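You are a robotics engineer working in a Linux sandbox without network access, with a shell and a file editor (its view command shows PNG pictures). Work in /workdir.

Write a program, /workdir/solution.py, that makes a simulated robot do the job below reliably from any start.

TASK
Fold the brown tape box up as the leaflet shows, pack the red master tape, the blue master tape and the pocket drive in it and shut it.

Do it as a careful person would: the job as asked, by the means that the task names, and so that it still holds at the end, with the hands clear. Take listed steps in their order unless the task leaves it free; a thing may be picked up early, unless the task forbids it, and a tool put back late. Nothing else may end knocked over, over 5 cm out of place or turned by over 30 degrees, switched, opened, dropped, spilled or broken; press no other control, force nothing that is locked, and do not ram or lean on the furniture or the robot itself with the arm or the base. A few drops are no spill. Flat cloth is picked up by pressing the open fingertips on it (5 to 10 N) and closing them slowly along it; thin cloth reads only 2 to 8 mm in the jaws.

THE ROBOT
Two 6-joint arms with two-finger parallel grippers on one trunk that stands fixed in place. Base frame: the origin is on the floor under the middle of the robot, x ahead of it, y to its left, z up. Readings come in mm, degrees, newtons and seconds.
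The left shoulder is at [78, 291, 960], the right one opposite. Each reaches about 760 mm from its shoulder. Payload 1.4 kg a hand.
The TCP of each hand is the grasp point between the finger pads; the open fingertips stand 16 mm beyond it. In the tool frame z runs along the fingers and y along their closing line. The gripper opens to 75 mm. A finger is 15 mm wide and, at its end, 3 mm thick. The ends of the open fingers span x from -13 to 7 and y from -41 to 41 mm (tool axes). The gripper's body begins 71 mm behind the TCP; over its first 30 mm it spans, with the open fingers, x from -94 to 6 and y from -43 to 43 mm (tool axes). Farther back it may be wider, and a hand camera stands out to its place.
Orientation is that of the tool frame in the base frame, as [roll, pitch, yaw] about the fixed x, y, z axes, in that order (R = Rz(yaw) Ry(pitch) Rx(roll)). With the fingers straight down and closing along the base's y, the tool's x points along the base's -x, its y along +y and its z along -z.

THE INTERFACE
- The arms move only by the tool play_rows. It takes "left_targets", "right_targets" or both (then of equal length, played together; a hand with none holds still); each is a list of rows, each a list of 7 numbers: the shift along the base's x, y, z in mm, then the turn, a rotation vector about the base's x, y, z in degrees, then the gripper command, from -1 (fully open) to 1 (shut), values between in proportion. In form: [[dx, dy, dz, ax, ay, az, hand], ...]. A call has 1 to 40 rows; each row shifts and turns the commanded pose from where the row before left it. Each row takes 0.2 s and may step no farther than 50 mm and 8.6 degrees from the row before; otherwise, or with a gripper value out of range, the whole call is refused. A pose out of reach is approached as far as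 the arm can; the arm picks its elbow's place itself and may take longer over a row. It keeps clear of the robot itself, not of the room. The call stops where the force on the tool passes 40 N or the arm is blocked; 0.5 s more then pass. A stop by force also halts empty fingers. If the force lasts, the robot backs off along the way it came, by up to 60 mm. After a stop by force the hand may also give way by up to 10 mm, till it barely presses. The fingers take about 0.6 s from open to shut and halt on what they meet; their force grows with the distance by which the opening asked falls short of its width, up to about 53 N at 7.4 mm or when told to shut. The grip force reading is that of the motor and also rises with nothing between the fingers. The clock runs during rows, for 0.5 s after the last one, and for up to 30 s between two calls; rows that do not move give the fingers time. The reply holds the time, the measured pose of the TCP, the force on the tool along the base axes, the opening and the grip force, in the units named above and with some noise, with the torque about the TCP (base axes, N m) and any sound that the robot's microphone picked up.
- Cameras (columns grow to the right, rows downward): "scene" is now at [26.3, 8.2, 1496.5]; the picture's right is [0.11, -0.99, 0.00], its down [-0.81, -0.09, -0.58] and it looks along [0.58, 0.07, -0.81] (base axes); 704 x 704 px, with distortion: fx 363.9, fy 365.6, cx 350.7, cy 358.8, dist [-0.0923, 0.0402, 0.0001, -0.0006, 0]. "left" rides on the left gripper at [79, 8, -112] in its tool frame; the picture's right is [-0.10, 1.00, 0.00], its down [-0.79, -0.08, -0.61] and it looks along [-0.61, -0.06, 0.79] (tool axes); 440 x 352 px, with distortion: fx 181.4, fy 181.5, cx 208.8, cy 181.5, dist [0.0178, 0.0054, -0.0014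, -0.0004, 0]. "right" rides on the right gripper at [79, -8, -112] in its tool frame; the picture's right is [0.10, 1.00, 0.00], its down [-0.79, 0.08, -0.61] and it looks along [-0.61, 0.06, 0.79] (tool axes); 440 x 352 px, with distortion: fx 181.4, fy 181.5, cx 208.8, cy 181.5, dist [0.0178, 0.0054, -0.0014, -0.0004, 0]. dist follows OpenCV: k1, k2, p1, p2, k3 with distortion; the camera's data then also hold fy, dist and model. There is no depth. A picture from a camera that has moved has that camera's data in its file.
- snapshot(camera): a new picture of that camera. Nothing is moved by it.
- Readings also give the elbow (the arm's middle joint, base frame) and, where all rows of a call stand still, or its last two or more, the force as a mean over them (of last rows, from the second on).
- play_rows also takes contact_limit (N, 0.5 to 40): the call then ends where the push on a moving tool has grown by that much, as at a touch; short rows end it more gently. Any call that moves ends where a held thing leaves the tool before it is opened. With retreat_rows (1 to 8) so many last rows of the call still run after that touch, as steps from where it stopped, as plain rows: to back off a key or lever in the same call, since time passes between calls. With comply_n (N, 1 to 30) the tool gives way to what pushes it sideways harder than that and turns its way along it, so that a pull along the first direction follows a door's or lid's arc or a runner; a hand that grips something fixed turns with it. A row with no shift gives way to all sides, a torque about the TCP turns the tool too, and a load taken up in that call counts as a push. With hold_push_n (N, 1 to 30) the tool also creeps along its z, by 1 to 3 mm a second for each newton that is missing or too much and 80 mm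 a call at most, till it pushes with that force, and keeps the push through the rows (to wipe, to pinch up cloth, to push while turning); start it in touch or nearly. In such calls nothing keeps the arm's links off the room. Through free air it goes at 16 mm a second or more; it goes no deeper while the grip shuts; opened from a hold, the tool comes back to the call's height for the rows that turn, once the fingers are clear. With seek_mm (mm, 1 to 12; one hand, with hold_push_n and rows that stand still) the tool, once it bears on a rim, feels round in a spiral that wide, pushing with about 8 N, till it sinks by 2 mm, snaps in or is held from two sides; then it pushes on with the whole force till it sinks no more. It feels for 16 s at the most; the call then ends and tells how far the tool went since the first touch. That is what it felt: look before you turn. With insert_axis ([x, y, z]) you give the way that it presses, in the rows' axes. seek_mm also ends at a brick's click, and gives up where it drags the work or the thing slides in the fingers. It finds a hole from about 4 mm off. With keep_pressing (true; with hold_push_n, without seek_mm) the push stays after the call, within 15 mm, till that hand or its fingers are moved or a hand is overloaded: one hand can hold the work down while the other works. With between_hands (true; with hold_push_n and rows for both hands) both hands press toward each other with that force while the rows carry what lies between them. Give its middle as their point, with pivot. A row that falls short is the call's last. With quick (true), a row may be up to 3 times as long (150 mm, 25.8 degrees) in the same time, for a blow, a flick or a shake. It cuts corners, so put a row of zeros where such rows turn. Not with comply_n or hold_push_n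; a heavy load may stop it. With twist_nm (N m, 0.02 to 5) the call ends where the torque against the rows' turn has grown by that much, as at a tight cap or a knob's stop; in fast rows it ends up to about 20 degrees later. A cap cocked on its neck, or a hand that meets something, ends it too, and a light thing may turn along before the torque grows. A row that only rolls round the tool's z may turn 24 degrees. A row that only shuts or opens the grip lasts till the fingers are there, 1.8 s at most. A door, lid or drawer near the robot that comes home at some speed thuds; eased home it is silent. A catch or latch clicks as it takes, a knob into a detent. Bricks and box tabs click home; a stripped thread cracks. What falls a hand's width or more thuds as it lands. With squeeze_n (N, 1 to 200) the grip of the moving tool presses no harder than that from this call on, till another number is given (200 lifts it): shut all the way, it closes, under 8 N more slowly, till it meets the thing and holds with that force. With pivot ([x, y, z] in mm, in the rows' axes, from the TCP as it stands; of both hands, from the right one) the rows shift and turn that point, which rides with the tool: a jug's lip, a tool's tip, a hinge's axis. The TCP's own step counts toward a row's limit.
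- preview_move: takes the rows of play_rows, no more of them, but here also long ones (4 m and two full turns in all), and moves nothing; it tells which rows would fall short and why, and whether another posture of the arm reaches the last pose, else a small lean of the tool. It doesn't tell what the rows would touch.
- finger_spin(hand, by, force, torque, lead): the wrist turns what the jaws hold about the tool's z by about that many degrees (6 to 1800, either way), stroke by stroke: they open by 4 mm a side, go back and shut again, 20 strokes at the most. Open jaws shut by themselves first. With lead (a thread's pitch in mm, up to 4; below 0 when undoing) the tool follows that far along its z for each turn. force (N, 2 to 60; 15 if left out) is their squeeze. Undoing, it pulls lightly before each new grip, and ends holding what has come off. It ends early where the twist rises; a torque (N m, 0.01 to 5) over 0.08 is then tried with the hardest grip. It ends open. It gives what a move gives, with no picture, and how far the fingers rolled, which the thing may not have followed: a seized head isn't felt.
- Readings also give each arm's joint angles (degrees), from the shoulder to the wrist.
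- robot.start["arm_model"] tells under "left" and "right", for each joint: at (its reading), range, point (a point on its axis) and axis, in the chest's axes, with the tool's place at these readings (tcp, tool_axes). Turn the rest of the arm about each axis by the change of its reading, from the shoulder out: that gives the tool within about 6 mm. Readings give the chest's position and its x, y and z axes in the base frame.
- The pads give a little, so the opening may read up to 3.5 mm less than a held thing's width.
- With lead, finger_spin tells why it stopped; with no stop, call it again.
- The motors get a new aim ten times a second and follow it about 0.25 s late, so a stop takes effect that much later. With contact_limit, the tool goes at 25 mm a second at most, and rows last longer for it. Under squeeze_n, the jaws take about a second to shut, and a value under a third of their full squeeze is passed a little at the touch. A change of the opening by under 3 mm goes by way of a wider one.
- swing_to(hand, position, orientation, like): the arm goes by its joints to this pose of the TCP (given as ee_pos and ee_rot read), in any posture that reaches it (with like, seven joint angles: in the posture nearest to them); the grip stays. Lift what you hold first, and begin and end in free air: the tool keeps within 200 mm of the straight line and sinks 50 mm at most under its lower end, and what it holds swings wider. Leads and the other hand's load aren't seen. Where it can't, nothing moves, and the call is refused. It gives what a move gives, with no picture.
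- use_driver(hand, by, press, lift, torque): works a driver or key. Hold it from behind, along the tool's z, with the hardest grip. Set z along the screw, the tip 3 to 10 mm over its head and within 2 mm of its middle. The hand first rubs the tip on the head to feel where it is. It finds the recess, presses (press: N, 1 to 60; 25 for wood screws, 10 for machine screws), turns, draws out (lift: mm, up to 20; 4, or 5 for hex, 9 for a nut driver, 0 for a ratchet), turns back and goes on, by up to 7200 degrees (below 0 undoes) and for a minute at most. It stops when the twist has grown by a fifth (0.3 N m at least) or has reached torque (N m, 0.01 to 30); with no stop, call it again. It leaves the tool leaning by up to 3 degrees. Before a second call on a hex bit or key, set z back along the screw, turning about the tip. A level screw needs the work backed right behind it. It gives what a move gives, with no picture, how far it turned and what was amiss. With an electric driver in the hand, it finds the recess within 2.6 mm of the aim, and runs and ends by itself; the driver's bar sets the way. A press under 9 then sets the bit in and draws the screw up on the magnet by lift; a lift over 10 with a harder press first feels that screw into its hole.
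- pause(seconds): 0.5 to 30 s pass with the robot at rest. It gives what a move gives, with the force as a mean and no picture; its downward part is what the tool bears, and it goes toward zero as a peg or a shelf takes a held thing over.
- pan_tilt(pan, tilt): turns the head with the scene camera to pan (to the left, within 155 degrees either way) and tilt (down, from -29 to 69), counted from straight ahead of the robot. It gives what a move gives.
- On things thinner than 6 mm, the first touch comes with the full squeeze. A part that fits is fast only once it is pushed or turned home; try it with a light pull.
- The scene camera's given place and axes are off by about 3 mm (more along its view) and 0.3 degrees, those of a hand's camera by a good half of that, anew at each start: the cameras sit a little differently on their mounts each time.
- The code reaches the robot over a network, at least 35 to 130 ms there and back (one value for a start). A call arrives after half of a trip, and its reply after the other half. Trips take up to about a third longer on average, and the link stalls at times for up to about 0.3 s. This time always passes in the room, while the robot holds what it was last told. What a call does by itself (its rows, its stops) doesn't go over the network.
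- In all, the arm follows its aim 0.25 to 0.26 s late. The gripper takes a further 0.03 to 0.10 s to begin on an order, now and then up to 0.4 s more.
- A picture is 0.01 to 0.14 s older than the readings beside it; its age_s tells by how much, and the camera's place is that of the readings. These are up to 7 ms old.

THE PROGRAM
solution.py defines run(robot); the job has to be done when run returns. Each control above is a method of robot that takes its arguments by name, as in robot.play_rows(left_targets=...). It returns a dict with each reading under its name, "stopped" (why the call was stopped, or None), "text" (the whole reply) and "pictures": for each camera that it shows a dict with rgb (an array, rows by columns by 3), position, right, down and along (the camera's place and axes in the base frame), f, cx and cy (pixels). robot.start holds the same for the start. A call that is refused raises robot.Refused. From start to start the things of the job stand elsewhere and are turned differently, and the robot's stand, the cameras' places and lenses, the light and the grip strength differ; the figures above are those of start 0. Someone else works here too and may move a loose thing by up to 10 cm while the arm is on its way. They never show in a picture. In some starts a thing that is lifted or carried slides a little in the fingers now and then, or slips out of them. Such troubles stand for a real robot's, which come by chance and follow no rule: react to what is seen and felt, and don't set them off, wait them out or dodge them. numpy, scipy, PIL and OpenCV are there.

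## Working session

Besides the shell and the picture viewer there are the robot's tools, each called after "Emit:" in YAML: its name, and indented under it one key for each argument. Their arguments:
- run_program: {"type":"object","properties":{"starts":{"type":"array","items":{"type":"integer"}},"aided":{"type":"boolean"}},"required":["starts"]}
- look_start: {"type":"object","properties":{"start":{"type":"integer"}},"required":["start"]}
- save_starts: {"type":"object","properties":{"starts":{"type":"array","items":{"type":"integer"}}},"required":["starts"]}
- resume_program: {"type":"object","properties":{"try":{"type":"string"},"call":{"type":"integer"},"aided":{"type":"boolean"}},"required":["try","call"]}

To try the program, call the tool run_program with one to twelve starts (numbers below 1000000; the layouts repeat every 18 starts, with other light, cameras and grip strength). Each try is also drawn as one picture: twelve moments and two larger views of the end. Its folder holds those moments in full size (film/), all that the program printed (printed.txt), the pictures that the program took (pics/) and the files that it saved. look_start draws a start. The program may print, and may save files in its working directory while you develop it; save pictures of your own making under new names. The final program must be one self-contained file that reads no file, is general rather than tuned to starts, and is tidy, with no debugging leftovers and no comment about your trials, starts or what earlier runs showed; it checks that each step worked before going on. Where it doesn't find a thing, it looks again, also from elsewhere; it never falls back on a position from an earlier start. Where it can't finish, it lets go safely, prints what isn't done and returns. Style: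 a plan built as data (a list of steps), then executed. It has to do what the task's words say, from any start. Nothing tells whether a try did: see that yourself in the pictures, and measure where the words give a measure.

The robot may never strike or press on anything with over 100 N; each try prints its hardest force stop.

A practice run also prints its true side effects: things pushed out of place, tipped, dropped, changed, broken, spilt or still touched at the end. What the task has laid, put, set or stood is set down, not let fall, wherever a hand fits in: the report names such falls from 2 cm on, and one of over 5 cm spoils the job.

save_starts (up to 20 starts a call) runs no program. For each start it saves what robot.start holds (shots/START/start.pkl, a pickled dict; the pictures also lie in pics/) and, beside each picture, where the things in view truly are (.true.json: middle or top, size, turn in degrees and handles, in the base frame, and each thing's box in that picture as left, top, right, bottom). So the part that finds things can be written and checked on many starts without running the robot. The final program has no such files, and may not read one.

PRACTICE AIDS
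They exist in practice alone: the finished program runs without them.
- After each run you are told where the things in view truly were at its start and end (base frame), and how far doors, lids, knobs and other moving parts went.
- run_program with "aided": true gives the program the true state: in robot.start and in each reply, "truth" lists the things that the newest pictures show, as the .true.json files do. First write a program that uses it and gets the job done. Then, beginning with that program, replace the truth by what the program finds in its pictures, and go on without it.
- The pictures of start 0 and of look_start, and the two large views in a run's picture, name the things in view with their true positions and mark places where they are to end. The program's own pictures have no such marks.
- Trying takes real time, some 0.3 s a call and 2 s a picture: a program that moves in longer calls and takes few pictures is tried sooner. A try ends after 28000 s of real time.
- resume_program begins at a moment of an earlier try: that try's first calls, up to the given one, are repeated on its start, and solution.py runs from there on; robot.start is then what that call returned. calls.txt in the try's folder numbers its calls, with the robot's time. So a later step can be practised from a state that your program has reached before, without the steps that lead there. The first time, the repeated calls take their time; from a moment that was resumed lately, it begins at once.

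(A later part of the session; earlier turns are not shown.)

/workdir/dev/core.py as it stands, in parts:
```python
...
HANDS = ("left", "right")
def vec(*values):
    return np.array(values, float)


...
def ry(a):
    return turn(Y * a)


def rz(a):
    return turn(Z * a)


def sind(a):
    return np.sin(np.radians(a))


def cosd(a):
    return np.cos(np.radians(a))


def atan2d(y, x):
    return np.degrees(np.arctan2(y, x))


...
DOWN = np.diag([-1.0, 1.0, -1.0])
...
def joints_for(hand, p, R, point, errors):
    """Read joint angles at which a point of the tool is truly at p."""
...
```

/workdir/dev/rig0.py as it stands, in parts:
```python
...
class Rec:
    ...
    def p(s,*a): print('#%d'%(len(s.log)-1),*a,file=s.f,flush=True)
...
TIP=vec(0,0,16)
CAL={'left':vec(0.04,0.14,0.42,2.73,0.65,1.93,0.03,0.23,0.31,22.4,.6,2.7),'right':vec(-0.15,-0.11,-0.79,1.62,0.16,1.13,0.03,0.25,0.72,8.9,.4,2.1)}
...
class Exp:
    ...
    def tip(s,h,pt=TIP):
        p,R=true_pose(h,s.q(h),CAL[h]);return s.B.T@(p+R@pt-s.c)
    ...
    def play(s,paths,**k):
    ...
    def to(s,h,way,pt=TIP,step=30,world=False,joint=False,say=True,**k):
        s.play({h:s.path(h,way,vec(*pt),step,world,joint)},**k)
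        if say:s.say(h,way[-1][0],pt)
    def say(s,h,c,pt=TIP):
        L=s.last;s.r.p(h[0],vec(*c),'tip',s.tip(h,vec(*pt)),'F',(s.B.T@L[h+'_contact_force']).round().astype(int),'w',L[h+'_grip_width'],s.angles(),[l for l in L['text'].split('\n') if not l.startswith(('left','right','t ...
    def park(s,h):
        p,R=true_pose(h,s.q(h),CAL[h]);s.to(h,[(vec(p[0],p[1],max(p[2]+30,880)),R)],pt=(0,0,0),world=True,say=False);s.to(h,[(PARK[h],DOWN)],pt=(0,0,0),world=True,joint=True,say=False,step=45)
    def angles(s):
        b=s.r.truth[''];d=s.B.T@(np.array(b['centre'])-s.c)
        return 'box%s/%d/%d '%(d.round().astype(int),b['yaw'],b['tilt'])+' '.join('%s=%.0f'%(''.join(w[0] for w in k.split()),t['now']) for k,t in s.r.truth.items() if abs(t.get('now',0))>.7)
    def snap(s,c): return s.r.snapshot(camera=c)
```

View /workdir/pics/b.png

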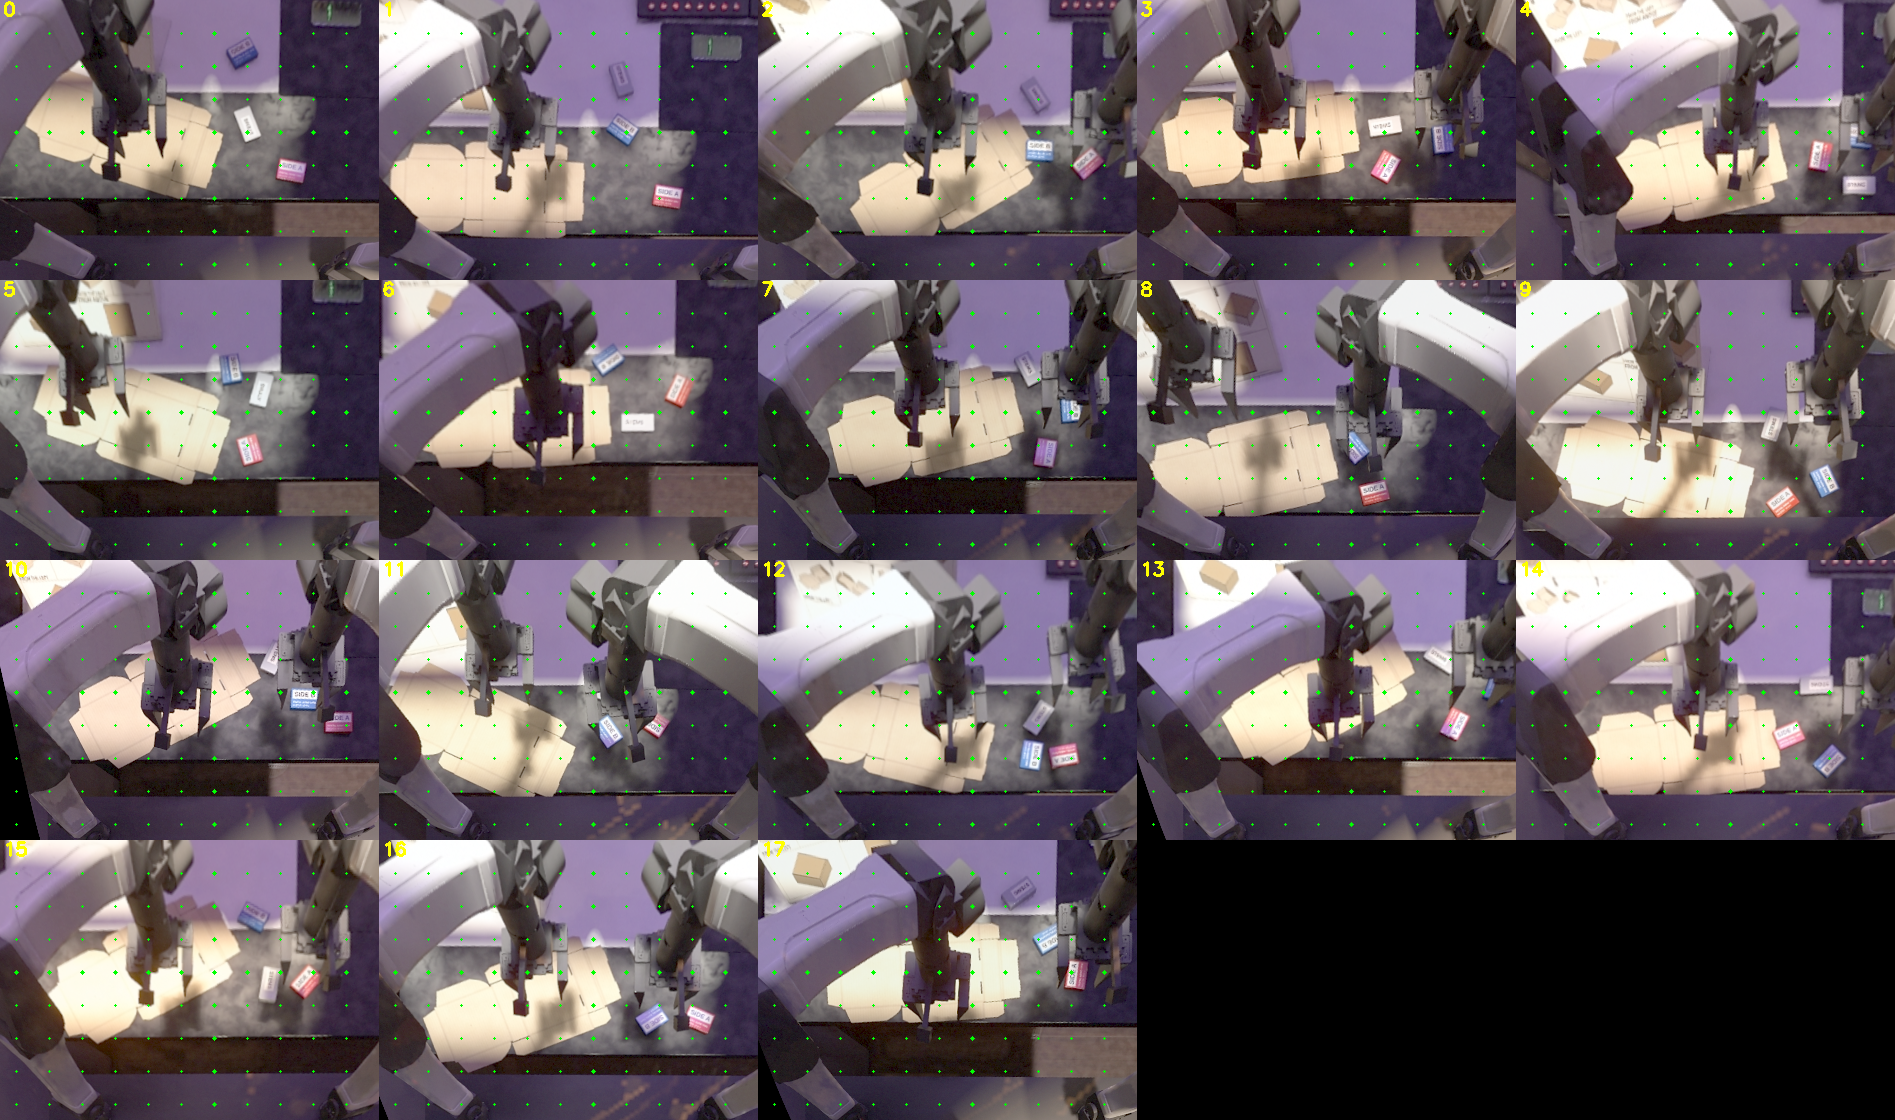

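```bash
cd /workdir; ls; ls dev runs; cat dev/core.py; cat dev/rig0.py
```

```text
dev
pics
runs
shots
solution.py
start0
tab.py
dev:
ba.py
cam.py
core.py
e1.py
e2.py
e3.py
e4.py
e5.py
e6.py
flatfit.py
hv.py
kin.py
last.sh
lib0.py
lib1.py
model.py
mont.py
rig0.py

runs:
002_start17
003_start17
004_start14
005_start14
006_start14
007_start14
008_start14
009_start14
010_start14
import numpy as np
import cv2
from scipy.spatial.transform import Rotation
from scipy.ndimage import map_coordinates

X, Y, Z = np.eye(3)
HANDS = ("left", "right")


def vec(*values):
    return np.array(values, float)


def unit(v):
    v = np.asarray(v, float)
    return v / (np.linalg.norm(v) + 1e-12)


def turn(rotvec):
    """Rotation matrix of a rotation vector in degrees."""
    return cv2.Rodrigues(np.radians(np.asarray(rotvec, float)))[0]


def turn_of(matrix):
    """Rotation vector, in degrees, of a rotation matrix."""
    return Rotation.from_matrix(matrix).as_rotvec(degrees=True)


def rx(a):
    return turn(X * a)


def ry(a):
    return turn(Y * a)


def rz(a):
    return turn(Z * a)


def sind(a):
    return np.sin(np.radians(a))


def cosd(a):
    return np.cos(np.radians(a))


def atan2d(y, x):
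    return np.degrees(np.arctan2(y, x))


def wrap(a, period=360.0):
    return (a + period / 2) % period - period / 2


DOWN = np.diag([-1.0, 1.0, -1.0])


# ---------------------------------------------------------------- arm kinematics

SHOULDER_OUT, UPPER_ARM, FOREARM, ELBOW_BEND, WRIST = 20.0, 264.0, 252.2, 13.76, 74.0
TCP_FROM_WRIST = vec(44.0, 0, 166.3)
JOINT_LOW = vec(-100, -60, 24, -84.5, 6, -114.5)
JOINT_HIGH = vec(100, 112, 168, 84.5, 174, 114.5)


def side_of(hand):
    return 1.0 if hand == "left" else -1.0


def shoulder(hand):
    return vec(60, 300 * side_of(hand), 960)


def forward(hand, q):
    """TCP, tool axes, and a point and the axis of each joint."""
    s = side_of(hand)
    plane = rz(-s * q[0])
    p2 = shoulder(hand) + plane @ X * SHOULDER_OUT
    along = lambda a: plane @ vec(sind(a), 0, cosd(a))
    p3 = p2 + UPPER_ARM * along(q[1])
    p4 = p3 + FOREARM * along(q[1] + q[2] - ELBOW_BEND)
    pitch = q[1] + q[2] + q[3]
    p5 = p4 + WRIST * along(pitch)
    wrist = plane @ ry(pitch)
    R = wrist @ rx(s * (90 - q[4])) @ rz(-s * q[5])
    axes = [-s * Z, plane @ Y, plane @ Y, plane @ Y, -s * wrist @ X, -s * R @ Z]
    return p5 + R @ TCP_FROM_WRIST, R, np.array([shoulder(hand), p2, p3, p4, p5, p5]), np.array(axes)


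def inverse(hand, p, R):
    """Joint angles for a pose, and by how much (mm or degrees) the pose is beyond the limits."""
    s = side_of(hand)
    w = p - R @ TCP_FROM_WRIST - shoulder(hand)
    azimuth = atan2d(w[1], w[0])
    local = rz(-azimuth) @ R
    pitch = atan2d(local[0, 2], local[2, 2]) % 360
    lean = -np.degrees(np.arcsin(np.clip(local[1, 2], -1, 1)))
    roll = atan2d(local[1, 0], local[1, 1])
    r = np.hypot(w[0], w[1]) - SHOULDER_OUT - WRIST * sind(pitch)
    h = w[2] - WRIST * cosd(pitch)
    d = np.hypot(r, h)
    bend = np.degrees(np.arccos(np.clip((d * d - UPPER_ARM ** 2 - FOREARM ** 2) / (2 * UPPER_ARM * FOREARM), -1, 1)))
    q2 = atan2d(r, h) - atan2d(FOREARM * sind(bend), UPPER_ARM + FOREARM * cosd(bend))
    q3 = bend + ELBOW_BEND
    q = vec(-s * azimuth, q2, q3, wrap(pitch - q2 - q3), 90 - s * lean, -s * roll)
    excess = max(np.max(JOINT_LOW - q), np.max(q - JOINT_HIGH)) + max(0.0, d - UPPER_ARM - FOREARM)
    return q, excess


def nearest_joints(hand, p, R, point):
    """Joint angles that put a point of the tool at p; its orientation gives way at the limits."""
    q, excess = inverse(hand, p - R @ point, R)
    if excess <= 0:
        return q
    q = np.clip(q, JOINT_LOW, JOINT_HIGH)
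    for _ in range(25):
        tcp, now, at, axes = forward(hand, q)
        here = tcp + now @ point
        error = np.r_[p - here, 0.25 * turn_of(R @ now.T)]
        J = np.vstack([np.radians(np.cross(axes, here - at)).T, 0.25 * axes.T])
        free = np.ones(6, bool)
        for _ in range(3):
            step = np.linalg.solve((J * free).T @ (J * free) + 0.02 * np.eye(6), (J * free).T @ error)
            free &= ~(((q <= JOINT_LOW) & (step < 0)) | ((q >= JOINT_HIGH) & (step > 0)))
        step *= free * min(1.0, 10 / (np.abs(step).max() + 1e-9))
        q = np.clip(q + step, JOINT_LOW, JOINT_HIGH)
        if np.abs(step).max() < 0.02:
            break
    return q


def weight_torques(hand, q):
    """Torque of the arm's own weight, in N m, about its three pitch joints."""
    tcp, R, at, axes = forward(hand, q)
    centres = np.array([(at[1] + at[2]) / 2, (at[2] + at[3]) / 2, at[4], tcp + R @ vec(-40, 0, -100)])
    weights = 9.81e-3 * vec(1.2, 0.9, 0.7, 0.9)
    outward = np.cross(axes[1], Z)
    return vec(*[weights[j:] @ ((centres[j:] - at[j + 1]) @ outward) for j in range(3)])


def bent(hand, q, errors):
    """True joint angles for read ones; errors holds six offsets and three compliances."""
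    sag = np.zeros(6)
    sag[1:4] = errors[6:9] * weight_torques(hand, q)
    return q + errors[:6] + sag


def true_pose(hand, q, errors):
    tcp, R, _, _ = forward(hand, bent(hand, q, errors))
    return tcp + errors[9:12], R


def joints_for(hand, p, R, point, errors):
    """Read joint angles at which a point of the tool is truly at p."""
    q = np.clip(inverse(hand, p - R @ point, R)[0], JOINT_LOW, JOINT_HIGH)
    for _ in range(2):
        tcp, axes, _, _ = forward(hand, q)
        true_tcp, true_axes = true_pose(hand, q, errors)
        shift = true_tcp + true_axes @ point - tcp - axes @ point
        q = nearest_joints(hand, p - shift, axes @ true_axes.T @ R, point)
    return q
import pickle,time
np.set_printoptions(suppress=True,precision=1,linewidth=200)
class Rec:
    def __init__(s,r): s._r=r; s.start=r.start; s.Refused=r.Refused; s.log=[('start',{},{k:v for k,v in r.start.items() if k!='pictures'})]; s.f=open('log.txt','w'); s.truth={}; s.see(r.start)
    def see(s,o):
        for t in o.get('truth') or []: s.truth[t['name'].replace('brown tape box','').strip()]=t
    def __getattr__(s,n):
        def f(**k):
            t0=time.time(); o=getattr(s._r,n)(**k); o['wall']=time.time()-t0; s.log.append((n,k,{a:b for a,b in o.items() if a!='pictures'})); s.see(o); return o
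        return f
    def p(s,*a): print('#%d'%(len(s.log)-1),*a,file=s.f,flush=True)
    def save(s): s.p('wall',sum(l[2].get('wall',0) for l in s.log),'snap',sum(l[2].get('wall',0) for l in s.log if l[0]=='snapshot')); pickle.dump(s.log,open('log.pkl','wb'))
def run(robot):
    r=Rec(robot)
    try: main(r)
    finally: r.save()
TIP=vec(0,0,16)
CAL={'left':vec(0.04,0.14,0.42,2.73,0.65,1.93,0.03,0.23,0.31,22.4,.6,2.7),'right':vec(-0.15,-0.11,-0.79,1.62,0.16,1.13,0.03,0.25,0.72,8.9,.4,2.1)}
PARK={'left':vec(250,380,1000),'right':vec(250,-380,1000)}
def aim(z,x=None,y=None):
    z=unit(z)
    if y is not None: x=np.cross(y,z)
    x=unit(np.asarray(x,float)-z*(np.asarray(x,float)@z)); return np.stack([x,np.cross(z,x),z],1)
class Exp:
    def __init__(s,robot):
        s.r=robot;s.last=robot.start;s.cq={h:s.q(h) for h in HANDS};s.w={h:min(75,s.last[h+'_grip_width']) for h in HANDS};s.frame()
    def frame(s):
        b=s.r.truth['']; s.c=vec(*b['centre'][:2],750.); s.B=rz(b['yaw'])
    def q(s,h): return np.array(s.last[h+'_joint angles'])[[0,1,3,4,5,6]]
    def tip(s,h,pt=TIP):
        p,R=true_pose(h,s.q(h),CAL[h]);return s.B.T@(p+R@pt-s.c)
    def path(s,h,way,pt,step,world=False,joint=False):
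        q=s.cq[h];out=[];w=s.w[h]
        for W in way:
            p,R=true_pose(h,q,CAL[h]);p=p+R@pt
            p1,R1=(vec(*W[0]),W[1]) if world else (s.c+s.B@vec(*W[0]),s.B@W[1])
            if len(W)>2:w=W[2]
            a=turn_of(R1@R.T);n=int(max(1,np.ceil(np.linalg.norm(p1-p)/step),np.ceil(np.linalg.norm(a)/7)))
            q0=q;qe=joints_for(h,p1,R1,pt,CAL[h])
            for i in range(1,n+1):
                q=q0+(qe-q0)*i/n if joint else joints_for(h,p+(p1-p)*i/n,turn(a*i/n)@R,pt,CAL[h]);out.append((q,w))
            pe,Re=true_pose(h,q,CAL[h]);e=np.linalg.norm(turn_of(Re@R1.T))
            if e>3 or np.linalg.norm(pe+Re@pt-p1)>2: s.r.p('relaxed',h,pe+Re@pt-p1,'%.0f deg'%e,q.round())
        return out
    def play(s,paths,**k):
        n=max(len(p) for p in paths.values());rows={h:[] for h in paths}
        for i in range(n):
            tq={h:p[min(i,len(p)-1)] for h,p in paths.items()};m=1
            for h,(q,w) in tq.items():
                a,A=forward(h,s.cq[h])[:2];b,B=forward(h,q)[:2];m=max(m,int(np.ceil(np.linalg.norm(b-a)/44)),int(np.ceil(np.linalg.norm(turn_of(B@A.T))/7.8)))
            for h,(q,w) in tq.items():
                P=[forward(h,s.cq[h]+(q-s.cq[h])*j/m)[:2] for j in range(m+1)]
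                rows[h]+=[[*map(float,b-a),*map(float,turn_of(B@A.T)),float(1-2*w/75)] for (a,A),(b,B) in zip(P,P[1:])];s.cq[h]=q;s.w[h]=w
        for i in range(0,len(next(iter(rows.values()))),40):
            s.last=s.r.play_rows(**{h+'_targets':r[i:i+40] for h,r in rows.items()},**k)
            if s.last['stopped']:
                s.r.p('STOP',s.last['stopped'])
                for h in paths:s.cq[h]=s.q(h)
                break
    def to(s,h,way,pt=TIP,step=30,world=False,joint=False,say=True,**k):
        s.play({h:s.path(h,way,vec(*pt),step,world,joint)},**k)
        if say:s.say(h,way[-1][0],pt)
    def say(s,h,c,pt=TIP):
        L=s.last;s.r.p(h[0],vec(*c),'tip',s.tip(h,vec(*pt)),'F',(s.B.T@L[h+'_contact_force']).round().astype(int),'w',L[h+'_grip_width'],s.angles(),[l for l in L['text'].split('\n') if not l.startswith(('left','right','time','chest','head'))] or '')
    def park(s,h):
        p,R=true_pose(h,s.q(h),CAL[h]);s.to(h,[(vec(p[0],p[1],max(p[2]+30,880)),R)],pt=(0,0,0),world=True,say=False);s.to(h,[(PARK[h],DOWN)],pt=(0,0,0),world=True,joint=True,say=False,step=45)
    def angles(s):
        b=s.r.truth[''];d=s.B.T@(np.array(b['centre'])-s.c)
        return 'box%s/%d/%d '%(d.round().astype(int),b['yaw'],b['tilt'])+' '.join('%s=%.0f'%(''.join(w[0] for w in k.split()),t['now']) for k,t in s.r.truth.items() if abs(t.get('now',0))>.7)
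    def snap(s,c): return s.r.snapshot(camera=c)
```

```bash
cd /workdir/dev; cat model.py; cat cam.py; cat flatfit.py; cat e5.py; cat last.sh; cat hv.py
```

```text
TABLE=750.0
HALF=1.5
def mirrored(half): return half+[(-x,y) for x,y in half[::-1]]
def make_panels():
    P={}
    def add(name,parent,pivot,axis,outline): P[name]=(parent,np.array([*pivot,0.]),np.array([*axis,0.]),np.array([(x,y,0.) for x,y in outline]))
    add('base',None,(0,0),(1,0),mirrored([(91.5,-97),(91.5,96)]))
    add('front','base',(0,-97),(-1,0),mirrored([(93,-148),(93,-97)]))
    add('top','front',(0,-148),(-1,0),mirrored([(90,-154.5),(90,-148)]))
    add('inner','top',(0,-154.5),(-1,0),mirrored([(32,-204.5),(33,-207.5),(67,-207.5),(68,-204.5),(87,-204.5),(89.5,-154.5)]))
    add('back','base',(0,96),(1,0),mirrored([(92,96),(92,147)]))
    add('lid','back',(0,147),(1,0),mirrored([(87.5,147),(87.5,331)]))
    add('flap','lid',(0,331),(1,0),mirrored([(82,331),(71,371)]))
    for s,n in((1,'R'),(-1,'L')):
        f=lambda o:[(s*x,y) for x,y in o][::s]
        add('side'+n,'base',(s*91.5,0),(0,-s),f([(91.5,-93.5),(143,-93.5),(143,93),(91.5,93)]))
        add('fear'+n,'side'+n,(0,-93.5),(-1,0),f([(94.5,-154),(131.5,-154),(141.5,-134),(141.5,-93.5),(94.5,-93.5)]))
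        add('bear'+n,'side'+n,(0,93),(1,0),f([(94.5,93),(141.1,93),(141.1,131.5),(131.3,151),(94.5,151)]))
        add('wing'+n,'lid',(s*86.5,0),(0,-s),f([(86.5,151),(104,160),(119,178),(130,199),(130,306),(86.5,323)]))
    return P
PANELS=make_panels()
import json, numpy as np, cv2
def loadpic(f):
    f=f.replace('.png','')
    d=json.load(open(f+'.json')); d={k:(np.array(v) if isinstance(v,list) else v) for k,v in d.items()}
    d['rgb']=cv2.imread(f+'.png')[:,:,::-1].copy(); return d
def campose(d):
    u,_,vt=np.linalg.svd(np.stack([d['right'],d['down'],d['along']],1)); return np.array(d['position'],float),u@vt
def proj(d,P,pose=None):
    t,R=pose or campose(d); c=(np.asarray(P,float)-t)@R
    z=np.maximum(c[...,2],1e-3); x=c[...,0]/z;y=c[...,1]/z;k1,k2,p1,p2,k3=d['dist'];r=np.minimum(x*x+y*y,4)
    g=1+k1*r+k2*r*r+k3*r**3
    return np.stack([d['f']*(x*g+2*p1*x*y+p2*(r+2*x*x))+d['cx'],d['fy']*(y*g+p1*(r+2*y*y)+2*p2*x*y)+d['cy']],-1)
def loadrun(run):
    import glob,pickle
    run=glob.glob(f'/workdir/runs/{run:03d}_*')[0] if isinstance(run,int) else run
    L=pickle.load(open(run+'/log.pkl','rb')); fs=sorted(f for f in glob.glob(run+'/pics/*.png')); snaps=[i for i,l in enumerate(L) if l[0]=='snapshot']
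    fs=fs[len(fs)-len(snaps):]; out=[]
    for i,f in zip(snaps,fs):
        j=i
        while L[j][0]=='snapshot': j-=1
        out.append(dict(i=i,file=f,cam=L[i][1]['camera'],state=L[j][2],truth=L[i][2].get('truth')))
    return L,out
from cam import *; from kin import *; import pickle,glob
exec(open('model.py').read())
from scipy.ndimage import map_coordinates
np.set_printoptions(suppress=True,precision=2,linewidth=200)
def gripmask(d,h,w):
    sg=1 if h=='left' else -1
    t=np.array([79,7.8*sg,-112.]);al=unit([-.61,-.06*sg,.79]);r=unit([-.1*sg,1,0]);r=unit(r-al*(r@al));Rc=np.stack([r,np.cross(al,r),al],1)
    m=np.zeros(d['rgb'].shape[:2],'uint8')
    parts=[[(x,y,z) for x in(-94,8) for y in(-47,47) for z in(-71,-108)],[(x,y,z) for x in(-70,-10) for y in(-32,32) for z in(-100,-160)]]
    for s in(1,-1):
        parts.append([(x,s*(w/2+y),z) for x,ys,z in((7,(-1,4),17),(-8,(-1,4),17),(8,(-1,13),-30),(8,(-1,25),-75),(-75,(-1,25),-75),(-25,(-1,10),-10)) for y in ys])
    for p in parts: cv2.fillConvexPoly(m,cv2.convexHull(proj(d,np.array(p,float),(t,Rc)).round().astype('int32')),1)
    return cv2.dilate(m,np.ones((5,5),'uint8'))
def outline(step=5):
    S=[];N=[];I=[]
    for n,(par,pv,ax,o) in PANELS.items():
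        for k,(a,b) in enumerate(zip(o,np.roll(o,-1,0))):
            L=np.linalg.norm(b-a);t=(b-a)/L;nr=np.array([t[1],-t[0],0])
            for u in np.arange(2.5,L-2,step):
                p=a+t*u
                if any(cv2.pointPolygonTest(q[3][:,:2].astype('float32'),tuple((p+nr*e)[:2]),False)>=0 for q in PANELS.values() for e in(1,6)): continue
                S.append(p);N.append(nr);I.append((n,k))
    return np.array(S),np.array(N),I
S,N,I=outline()
def feat(d):
    a=d['rgb'].astype('float32'); return cv2.GaussianBlur(np.maximum(a[...,0]*1.0-a[...,2]*.3,0)**.8,(0,0),.7)
def fit(d,Rb,tb,mask,pose=None,ranges=(22,14,8,5,3,2,2)):
    t,R=pose or campose(d);t0,R0=t,R;F=feat(d);P=S@Rb.T+tb;Nw=N@Rb.T;H,W=F.shape
    for rg in ranges:
        uv=proj(d,P,(t,R));tg=proj(d,P+np.cross([0,0,1],Nw),(t,R))-uv;nn=np.stack([tg[:,1],-tg[:,0]],1);nn/=np.linalg.norm(nn,axis=1)[:,None]+1e-9
        nn*=np.sign(((proj(d,P+Nw,(t,R))-uv)*nn).sum(1))[:,None]
        ok=(uv[:,0]>3)&(uv[:,0]<W-4)&(uv[:,1]>3)&(uv[:,1]<H-4)&(((P-t)@R)[:,2]>20)
        ok[ok]&=mask[uv[ok,1].astype(int),uv[ok,0].astype(int)]==0
        s=np.arange(-rg-1,rg+1.01,.5);Q=uv[:,None]+nn[:,None]*s[None,:,None]
        v=map_coordinates(F,[Q[...,1],Q[...,0]],order=1,mode='nearest');mk=map_coordinates(mask,[Q[...,1],Q[...,0]],order=0,mode='nearest')
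        g=(v[:,:-2]-v[:,2:])*(mk[:,1:-1]==0);k=g[:,1:-1].argmax(1)+1;i=np.arange(len(k))
        a,b,c=g[i,k-1],g[i,k],g[i,k+1];off=s[1:-1][k]+.5*np.clip(.5*(a-c)/np.minimum(a-2*b+c,-1e-6),-1,1)
        ok&=b>2.5; tgt=uv+nn*off[:,None]
        for it in range(6):
            def res(x): return ((proj(d,P[ok],(t+x[:3],rv(x[3:]/200)@R))-tgt[ok])*nn[ok]).sum(1)
            r0=res(np.zeros(6));J=np.stack([(res(e*.01)-r0)/.01 for e in np.eye(6)],1)
            w=1/(1+(r0/max(.5,rg/4))**2)**2*.2;pr=np.r_[t-t0,200*logR(R@R0.T)]
            Hs=J.T@(J*w[:,None])*(1 if rg<6 else .05)*10+np.eye(6)/100
            x=-np.linalg.solve(Hs,J.T@(w*r0)*(1 if rg<6 else .05)*10+pr/100);t=t+x[:3];R=rv(x[3:]/200)@R
    return t,R,ok,r0,tgt,np.linalg.inv(Hs),nn
def draw(d,pose,Rb,tb,mask):
    im=cv2.resize(((d['rgb']/255.)**.7*255).astype('uint8'),None,fx=2,fy=2,interpolation=cv2.INTER_CUBIC)
    for u in proj(d,S@Rb.T+tb,pose): 
        if abs(u).max()<2000: cv2.circle(im,tuple((u*2+.5).round().astype(int)),1,(0,0,255),-1)
    cs,_=cv2.findContours(cv2.resize(mask,None,fx=2,fy=2),cv2.RETR_LIST,cv2.CHAIN_APPROX_NONE);cv2.drawContours(im,cs,-1,(0,255,0),1)
    return im[::-1,::-1]
if __name__=='__main__':
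    L,sn=loadrun(4);out=[];ims=[]
    Rb=rz(7.1);tb=np.array([331,69,753.])
    for z in sn:
        if z['cam']!='scene':
            o=z['state'];i=z['i'];h=z['cam'];d=loadpic(z['file']);m=gripmask(d,h,o[h+'_grip_width'])
            t,R,ok,r,tgt,C,nn=fit(d,Rb,tb,m);t0,R0=campose(d);p=np.array(o[h+'_ee_pos']);dR=R@R0.T
            pt=t+dR@(p-t0)
            print(i,h[0],ok.sum(),'%.2f'%np.median(abs(r)),'dp',pt-p,'dR',np.degrees(logR(dR)),'sd %.1f'%np.sqrt(np.trace(C[:3,:3])),np.array(o[h+'_joint angles'])[[0,1,3,4,5,6]].round().astype(int))
            ims.append(cv2.resize(draw(d,(t,R),Rb,tb,m),None,fx=.66,fy=.66,interpolation=cv2.INTER_AREA))
    ims=ims[:3]+ims[20:23]
    cv2.imwrite('../pics/a.png',np.vstack([np.hstack(ims[i:i+3]) for i in (0,3)])[:,:,::-1])
def main(robot):
    A=Exp(robot)
    for h in HANDS: A.park(h)
    A.snap('scene')
    # one-handed pinch on the near side
    def pinch(h,y,R0,tilt,w,z,s=-1,x=None):
        R=ry(-s*tilt)@R0; k=np.sign((R@Y)[0])*s
        return ([s*x,y,z],R,w),(0,-k*w/2,16)
    R0=rz(-90)@DOWN
    W,pt=pinch('left',0,R0,-8,75,40,x=76);A.to('left',[W],pt,joint=True,say=False)
    for tilt,w,z,x in ((-8,75,12,76),(-8,75,-10,76),(-6,70,-14,76),(-4,66,-14,78),(-2,62,-14,80),(0,58,-14,82),(3,54,-14,82),(8,50,-14,82),(15,45,-14,82),(15,30,-14,82),(15,15,-14,82),(15,3,-14,82),(15,30,-14,82)):
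        W,pt=pinch('left',0,R0,tilt,w,z,x=x);A.to('left',[W],pt)
        if w in(58,45): A.snap('left')
    A.to('left',[([-80,0,70],W[1])],pt)
    Rh=rx(-30)@DOWN
    A.to('left',[([30,70,70],Rh,0)],joint=True,say=False);A.to('left',[([30,70,8],Rh,0)],say=False);A.to('left',[([30,74,-35],Rh,0)]);A.frame()
    Rl=rz(90)@DOWN; pt=(0,-37.5,16)
    Rl=ry(-8)@rx(25)@Rl
    A.to('right',[([152,-60,70],Rl,75)],pt,joint=True,say=False)
    for p in ([152,-60,10],[150,-60,-2],[135,-60,-2],[120,-60,-2],[110,-60,-2],[110,-60,8],[110,-60,18],[105,-60,28],[95,-60,35],[85,-60,35],[120,-60,35]): A.to('right',[(p,Rl)],pt)
    A.snap('right')
    A.to('right',[([125,-60,80],Rl)],pt)
    Rl=ry(-20)@rx(15)@rz(0)@DOWN
    A.to('right',[([125,-40,80],Rl,0),([125,-40,35],Rl,0)])
    for a in (90,110,130,150):
        A.to('right',[([91.5+42*cosd(a)+8,-40,42*sind(a)],Rl)]);A.to('right',[([125,-40,38],Rl)])
    A.snap('right')
    A.r.pause(seconds=10);A.r.p(A.angles())
#!/bin/bash
cd /workdir; R=$(ls -d runs/* | tail -1); date +%T; cat $R/log.txt; tail -5 $R/printed.txt
python3 dev/hv.py pics/a.png ${1:-3} ${2:-1.2} 0.6 $(ls $R/pics/*.png | grep -v 000_ | grep -v scene) 2>/dev/null
import sys,numpy as np
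from PIL import Image
# hv.py out cols scale gamma files...
out,cols,sc,gm=sys.argv[1],int(sys.argv[2]),float(sys.argv[3]),float(sys.argv[4]); ims=[]
for f in sys.argv[5:]:
    i=Image.open(f).convert('RGB')
    if i.width==440: i=i.rotate(180)
    ims.append(Image.fromarray(((np.array(i)/255.)**gm*255).astype('uint8')))
w=int(max(i.width for i in ims)*sc);h=int(max(i.height for i in ims)*sc)
W=Image.new('RGB',(w*cols,h*((len(ims)+cols-1)//cols)))
for k,i in enumerate(ims): W.paste(i.resize((int(i.width*sc),int(i.height*sc)),Image.LANCZOS),((k%cols)*w,(k//cols)*h))
W.save(out)
```

View /workdir/start0/pics/000_scene.png

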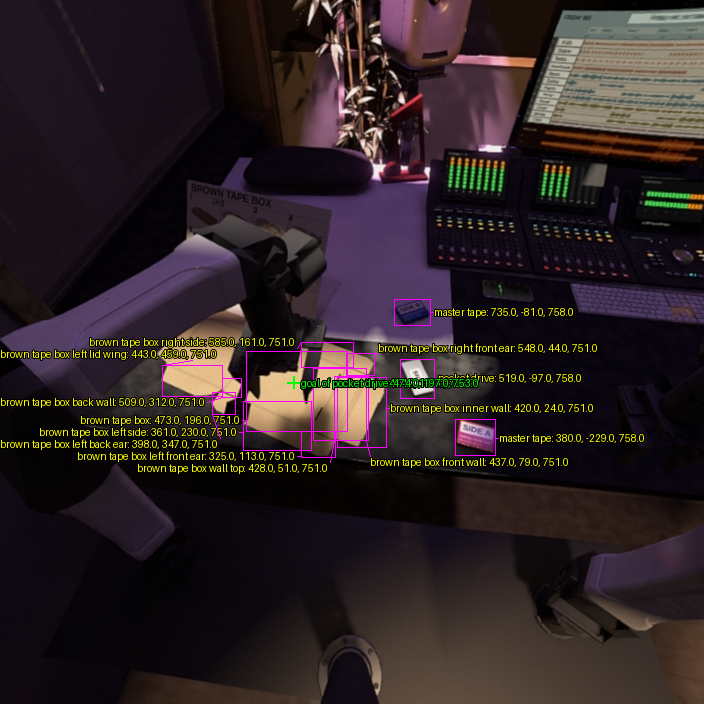

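```bash
cd /workdir; ls shots/0 shots/0/pics; cat shots/0/pics/000_scene.true.json | python3 -c "
import json,sys
d=json.load(sys.stdin)
for t in (d if isinstance(d,list) else d.get('things',d)): print(t)
" | cut -c1-420; cat runs/009*/log.txt | cut -c1-200
```

```text
shots/0:
pics
start.pkl

shots/0/pics:
000_left.json
000_left.png
000_left.true.json
000_right.json
000_right.png
000_right.true.json
000_scene.json
000_scene.png
000_scene.true.json
{'name': 'brown tape box', 'centre': [473.0, 196.0, 751.0], 'size': [183.0, 193.0, 3.0], 'yaw': -17.0, 'tilt': 0, 'foot_top_z': [750.0, 753.0], 'box': [246, 351, 347, 431]}
{'name': 'master tape', 'centre': [380.0, -229.0, 758.0], 'size': [80.0, 58.0, 16.0], 'yaw': -100.0, 'tilt': 0, 'foot_top_z': [750.0, 766.0], 'box': [455, 419, 495, 455]}
{'name': 'brown tape box inside', 'top': [474.0, 197.0, 753.0], 'size': [156.0, 156.0], 'yaw': -17.0}
{'name': 'master tape', 'centre': [735.0, -81.0, 758.0], 'size': [80.0, 58.0, 16.0], 'yaw': -60.0, 'tilt': 0, 'foot_top_z': [750.0, 766.0], 'box': [394, 299, 430, 325]}
{'name': 'pocket drive', 'centre': [519.0, -97.0, 758.0], 'size': [96.0, 50.0, 16.0], 'yaw': 22.0, 'tilt': 0, 'foot_top_z': [750.0, 766.0], 'box': [400, 359, 434, 398]}
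{'name': 'brown tape box left front ear', 'centre': [325.0, 113.0, 751.0], 'handles': [[328.0, 89.0, 751.0]], 'moves': 'turns', 'axis': [-0.95, 0.3, 0.0], 'pivot': [333.0, 142.0, 751.0], 'now': -0.0, 'shut_open': [90.0, 0.0], 'box': [301, 431, 335, 457]}
{'name': 'brown tape box left side', 'centre': [361.0, 230.0, 751.0], 'moves': 'turns', 'axis': [0.3, 0.95, 0.0], 'pivot': [386.0, 223.0, 751.0], 'now': 0.0, 'shut_open': [90.0, 0.0], 'box': [243, 401, 311, 450]}
{'name': 'brown tape box front wall', 'centre': [437.0, 79.0, 751.0], 'moves': 'turns', 'axis': [-0.95, 0.3, 0.0], 'pivot': [444.0, 103.0, 751.0], 'now': -0.0, 'shut_open': [90.0, 0.0], 'box': [313, 368, 366, 440]}
{'name': 'brown tape box wall top', 'centre': [428.0, 51.0, 751.0], 'moves': 'turns', 'axis': [-0.95, 0.3, 0.0], 'pivot': [429.0, 55.0, 751.0], 'now': 0.0, 'shut_open': [90.0, 0.0], 'box': [334, 376, 368, 440]}
{'name': 'brown tape box inner wall', 'centre': [420.0, 24.0, 751.0], 'handles': [[415.0, 8.0, 751.0]], 'moves': 'turns', 'axis': [-0.95, 0.3, 0.0], 'pivot': [427.0, 48.0, 751.0], 'now': 0.0, 'shut_open': [90.0, 0.0], 'box': [337, 377, 386, 447]}
{'name': 'brown tape box left back ear', 'centre': [398.0, 347.0, 751.0], 'handles': [[414.0, 365.0, 751.0]], 'moves': 'turns', 'axis': [0.95, -0.3, 0.0], 'pivot': [388.0, 320.0, 751.0], 'now': 0.0, 'shut_open': [90.0, 0.0], 'box': [212, 392, 235, 414]}
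{'name': 'brown tape box back wall', 'centre': [509.0, 312.0, 751.0], 'moves': 'turns', 'axis': [0.95, -0.3, 0.0], 'pivot': [502.0, 288.0, 751.0], 'now': -0.0, 'shut_open': [90.0, 0.0], 'box': [222, 378, 241, 397]}
{'name': 'brown tape box right front ear', 'centre': [548.0, 44.0, 751.0], 'handles': [[537.0, 23.0, 751.0]], 'moves': 'turns', 'axis': [-0.95, 0.3, 0.0], 'pivot': [558.0, 72.0, 751.0], 'now': -0.0, 'shut_open': [90.0, 0.0], 'box': [346, 353, 374, 375]}
{'name': 'brown tape box right side', 'centre': [585.0, 161.0, 751.0], 'moves': 'turns', 'axis': [-0.3, -0.95, 0.0], 'pivot': [560.0, 168.0, 751.0], 'now': 0.0, 'shut_open': [90.0, 0.0], 'box': [301, 342, 353, 367]}
{'name': 'brown tape box left lid wing', 'centre': [443.0, 459.0, 751.0], 'handles': [[432.0, 475.0, 751.0]], 'moves': 'turns', 'axis': [0.3, 0.95, 0.0], 'pivot': [461.0, 450.0, 751.0], 'now': 0.0, 'shut_open': [90.0, 0.0], 'box': [162, 365, 222, 396]}
{'name': 'brown tape box right back ear', 'centre': [621.0, 277.0, 751.0], 'handles': [[623.0, 299.0, 751.0]], 'moves': 'turns', 'axis': [0.95, -0.3, 0.0], 'pivot': [613.0, 250.0, 751.0], 'now': 0.0, 'shut_open': [90.0, 0.0]}
#5 [-110, 0, -10] 14 left hand would fall short: row 12, 13, 14 (row 12: the arm would meet the robot's body; short by 35.0 mm and 6.0 degrees; no clear posture reaches the last pose from here; it doe
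#6 [-110, 0, -10] 14 left hand would fall short: row 12, 13, 14 (row 12: the arm would meet the robot's body; short by 8.0 mm and 1.0 degrees; no clear posture reaches the last pose from here; it does
#6 relaxed left [ 0.1  0.  -0.3] 25 deg [71. 75. 24. 51. 91. 73.]
#7 [250, -300, 800] 16 every row is in reach
#8 [100, 0, 800] 10 left hand would fall short: row 9, 10 (row 9: the arm would meet the robot's body; short by 46.0 mm and 0.0 degrees; no clear posture reaches the last pose from here)
#9 [700, 300, 800] 11 every row is in reach
#10 r [350. -60. 850.] tip [   2.  -133.9  101.3] F [-2 -1  0] w 75.0 box[0 0 1]/7/0  
#11 [350, 0, 850] 12 left hand would fall short: row 10, 11, 12 (row 10: the arm would meet the other arm; short by 32.0 mm and 0.0 degrees; no clear posture reaches the last pose from here; it does w
#11 wall 10.098570823669434 snap 0
```

```bash
cd /workdir/dev; python3 - <<'E'
s=open('rig0.py').read()
s=s.replace("""            if s.last['stopped']:
                s.r.p('STOP',s.last['stopped'])""","""            short=[k for k in s.last if 'reach' in k]
            if s.last['stopped'] or short:
                s.r.p('STOP',s.last['stopped'],short)""")
s+='''
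    def rows(s,h,way,say=True,pt=TIP,**k):
        s.play({h:[(joints_for(h,s.c+s.B@vec(*p),s.B@R,vec(*pt),CAL[h]),w) for p,R,w in way]},**k)
        if say:s.say(h,way[-1][0],pt)
'''
open('rig0.py','w').write(s)
E
cat > e7.py <<'E'
def main(robot):
    A=Exp(robot)
    for h in HANDS: A.park(h)
    A.snap('scene')
    R0=rz(-90)@DOWN
    def pose(s,tilt,w,z,y=20):
        R=ry(tilt)@R0
        return (vec(s,y,z)+R@Y*w/2,R,w)
    def tips(): 
        w=A.last['left_grip_width'];A.r.p('   in',A.tip('left',vec(0,-w/2,16)),'out',A.tip('left',vec(0,w/2,16)),'grip',A.last['left_grasp_force'])
    A.to('left',[pose(74,4,75,50)],joint=True,say=False)
    A.to('left',[pose(74,4,75,10)]);tips()
    A.rows('left',[pose(74,4,75,z) for z in(0,-8,-14)]);tips()
    A.rows('left',[pose(76,4,67,-14)]*2);tips()
    A.snap('left')
    for a,s in ((5,79),(10,81),(15,83),(22,84),(30,85),(38,86),(46,87),(54,88)):
        E=vec(91.5+51.5*cosd(a)-s,51.5*sind(a)-3);w=np.linalg.norm(E)-1
        A.rows('left',[pose(s,-atan2d(E[1],E[0]),w,-14)]);tips()
    A.snap('left')
    t=-atan2d(E[1],E[0])
    A.rows('left',[pose(s,t,75,-14)]*3);tips()
    A.r.pause(seconds=3);A.r.p(A.angles())
    A.snap('left')
E
cat core.py rig0.py e7.py > ../solution.py
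```

```text
(no output)
```

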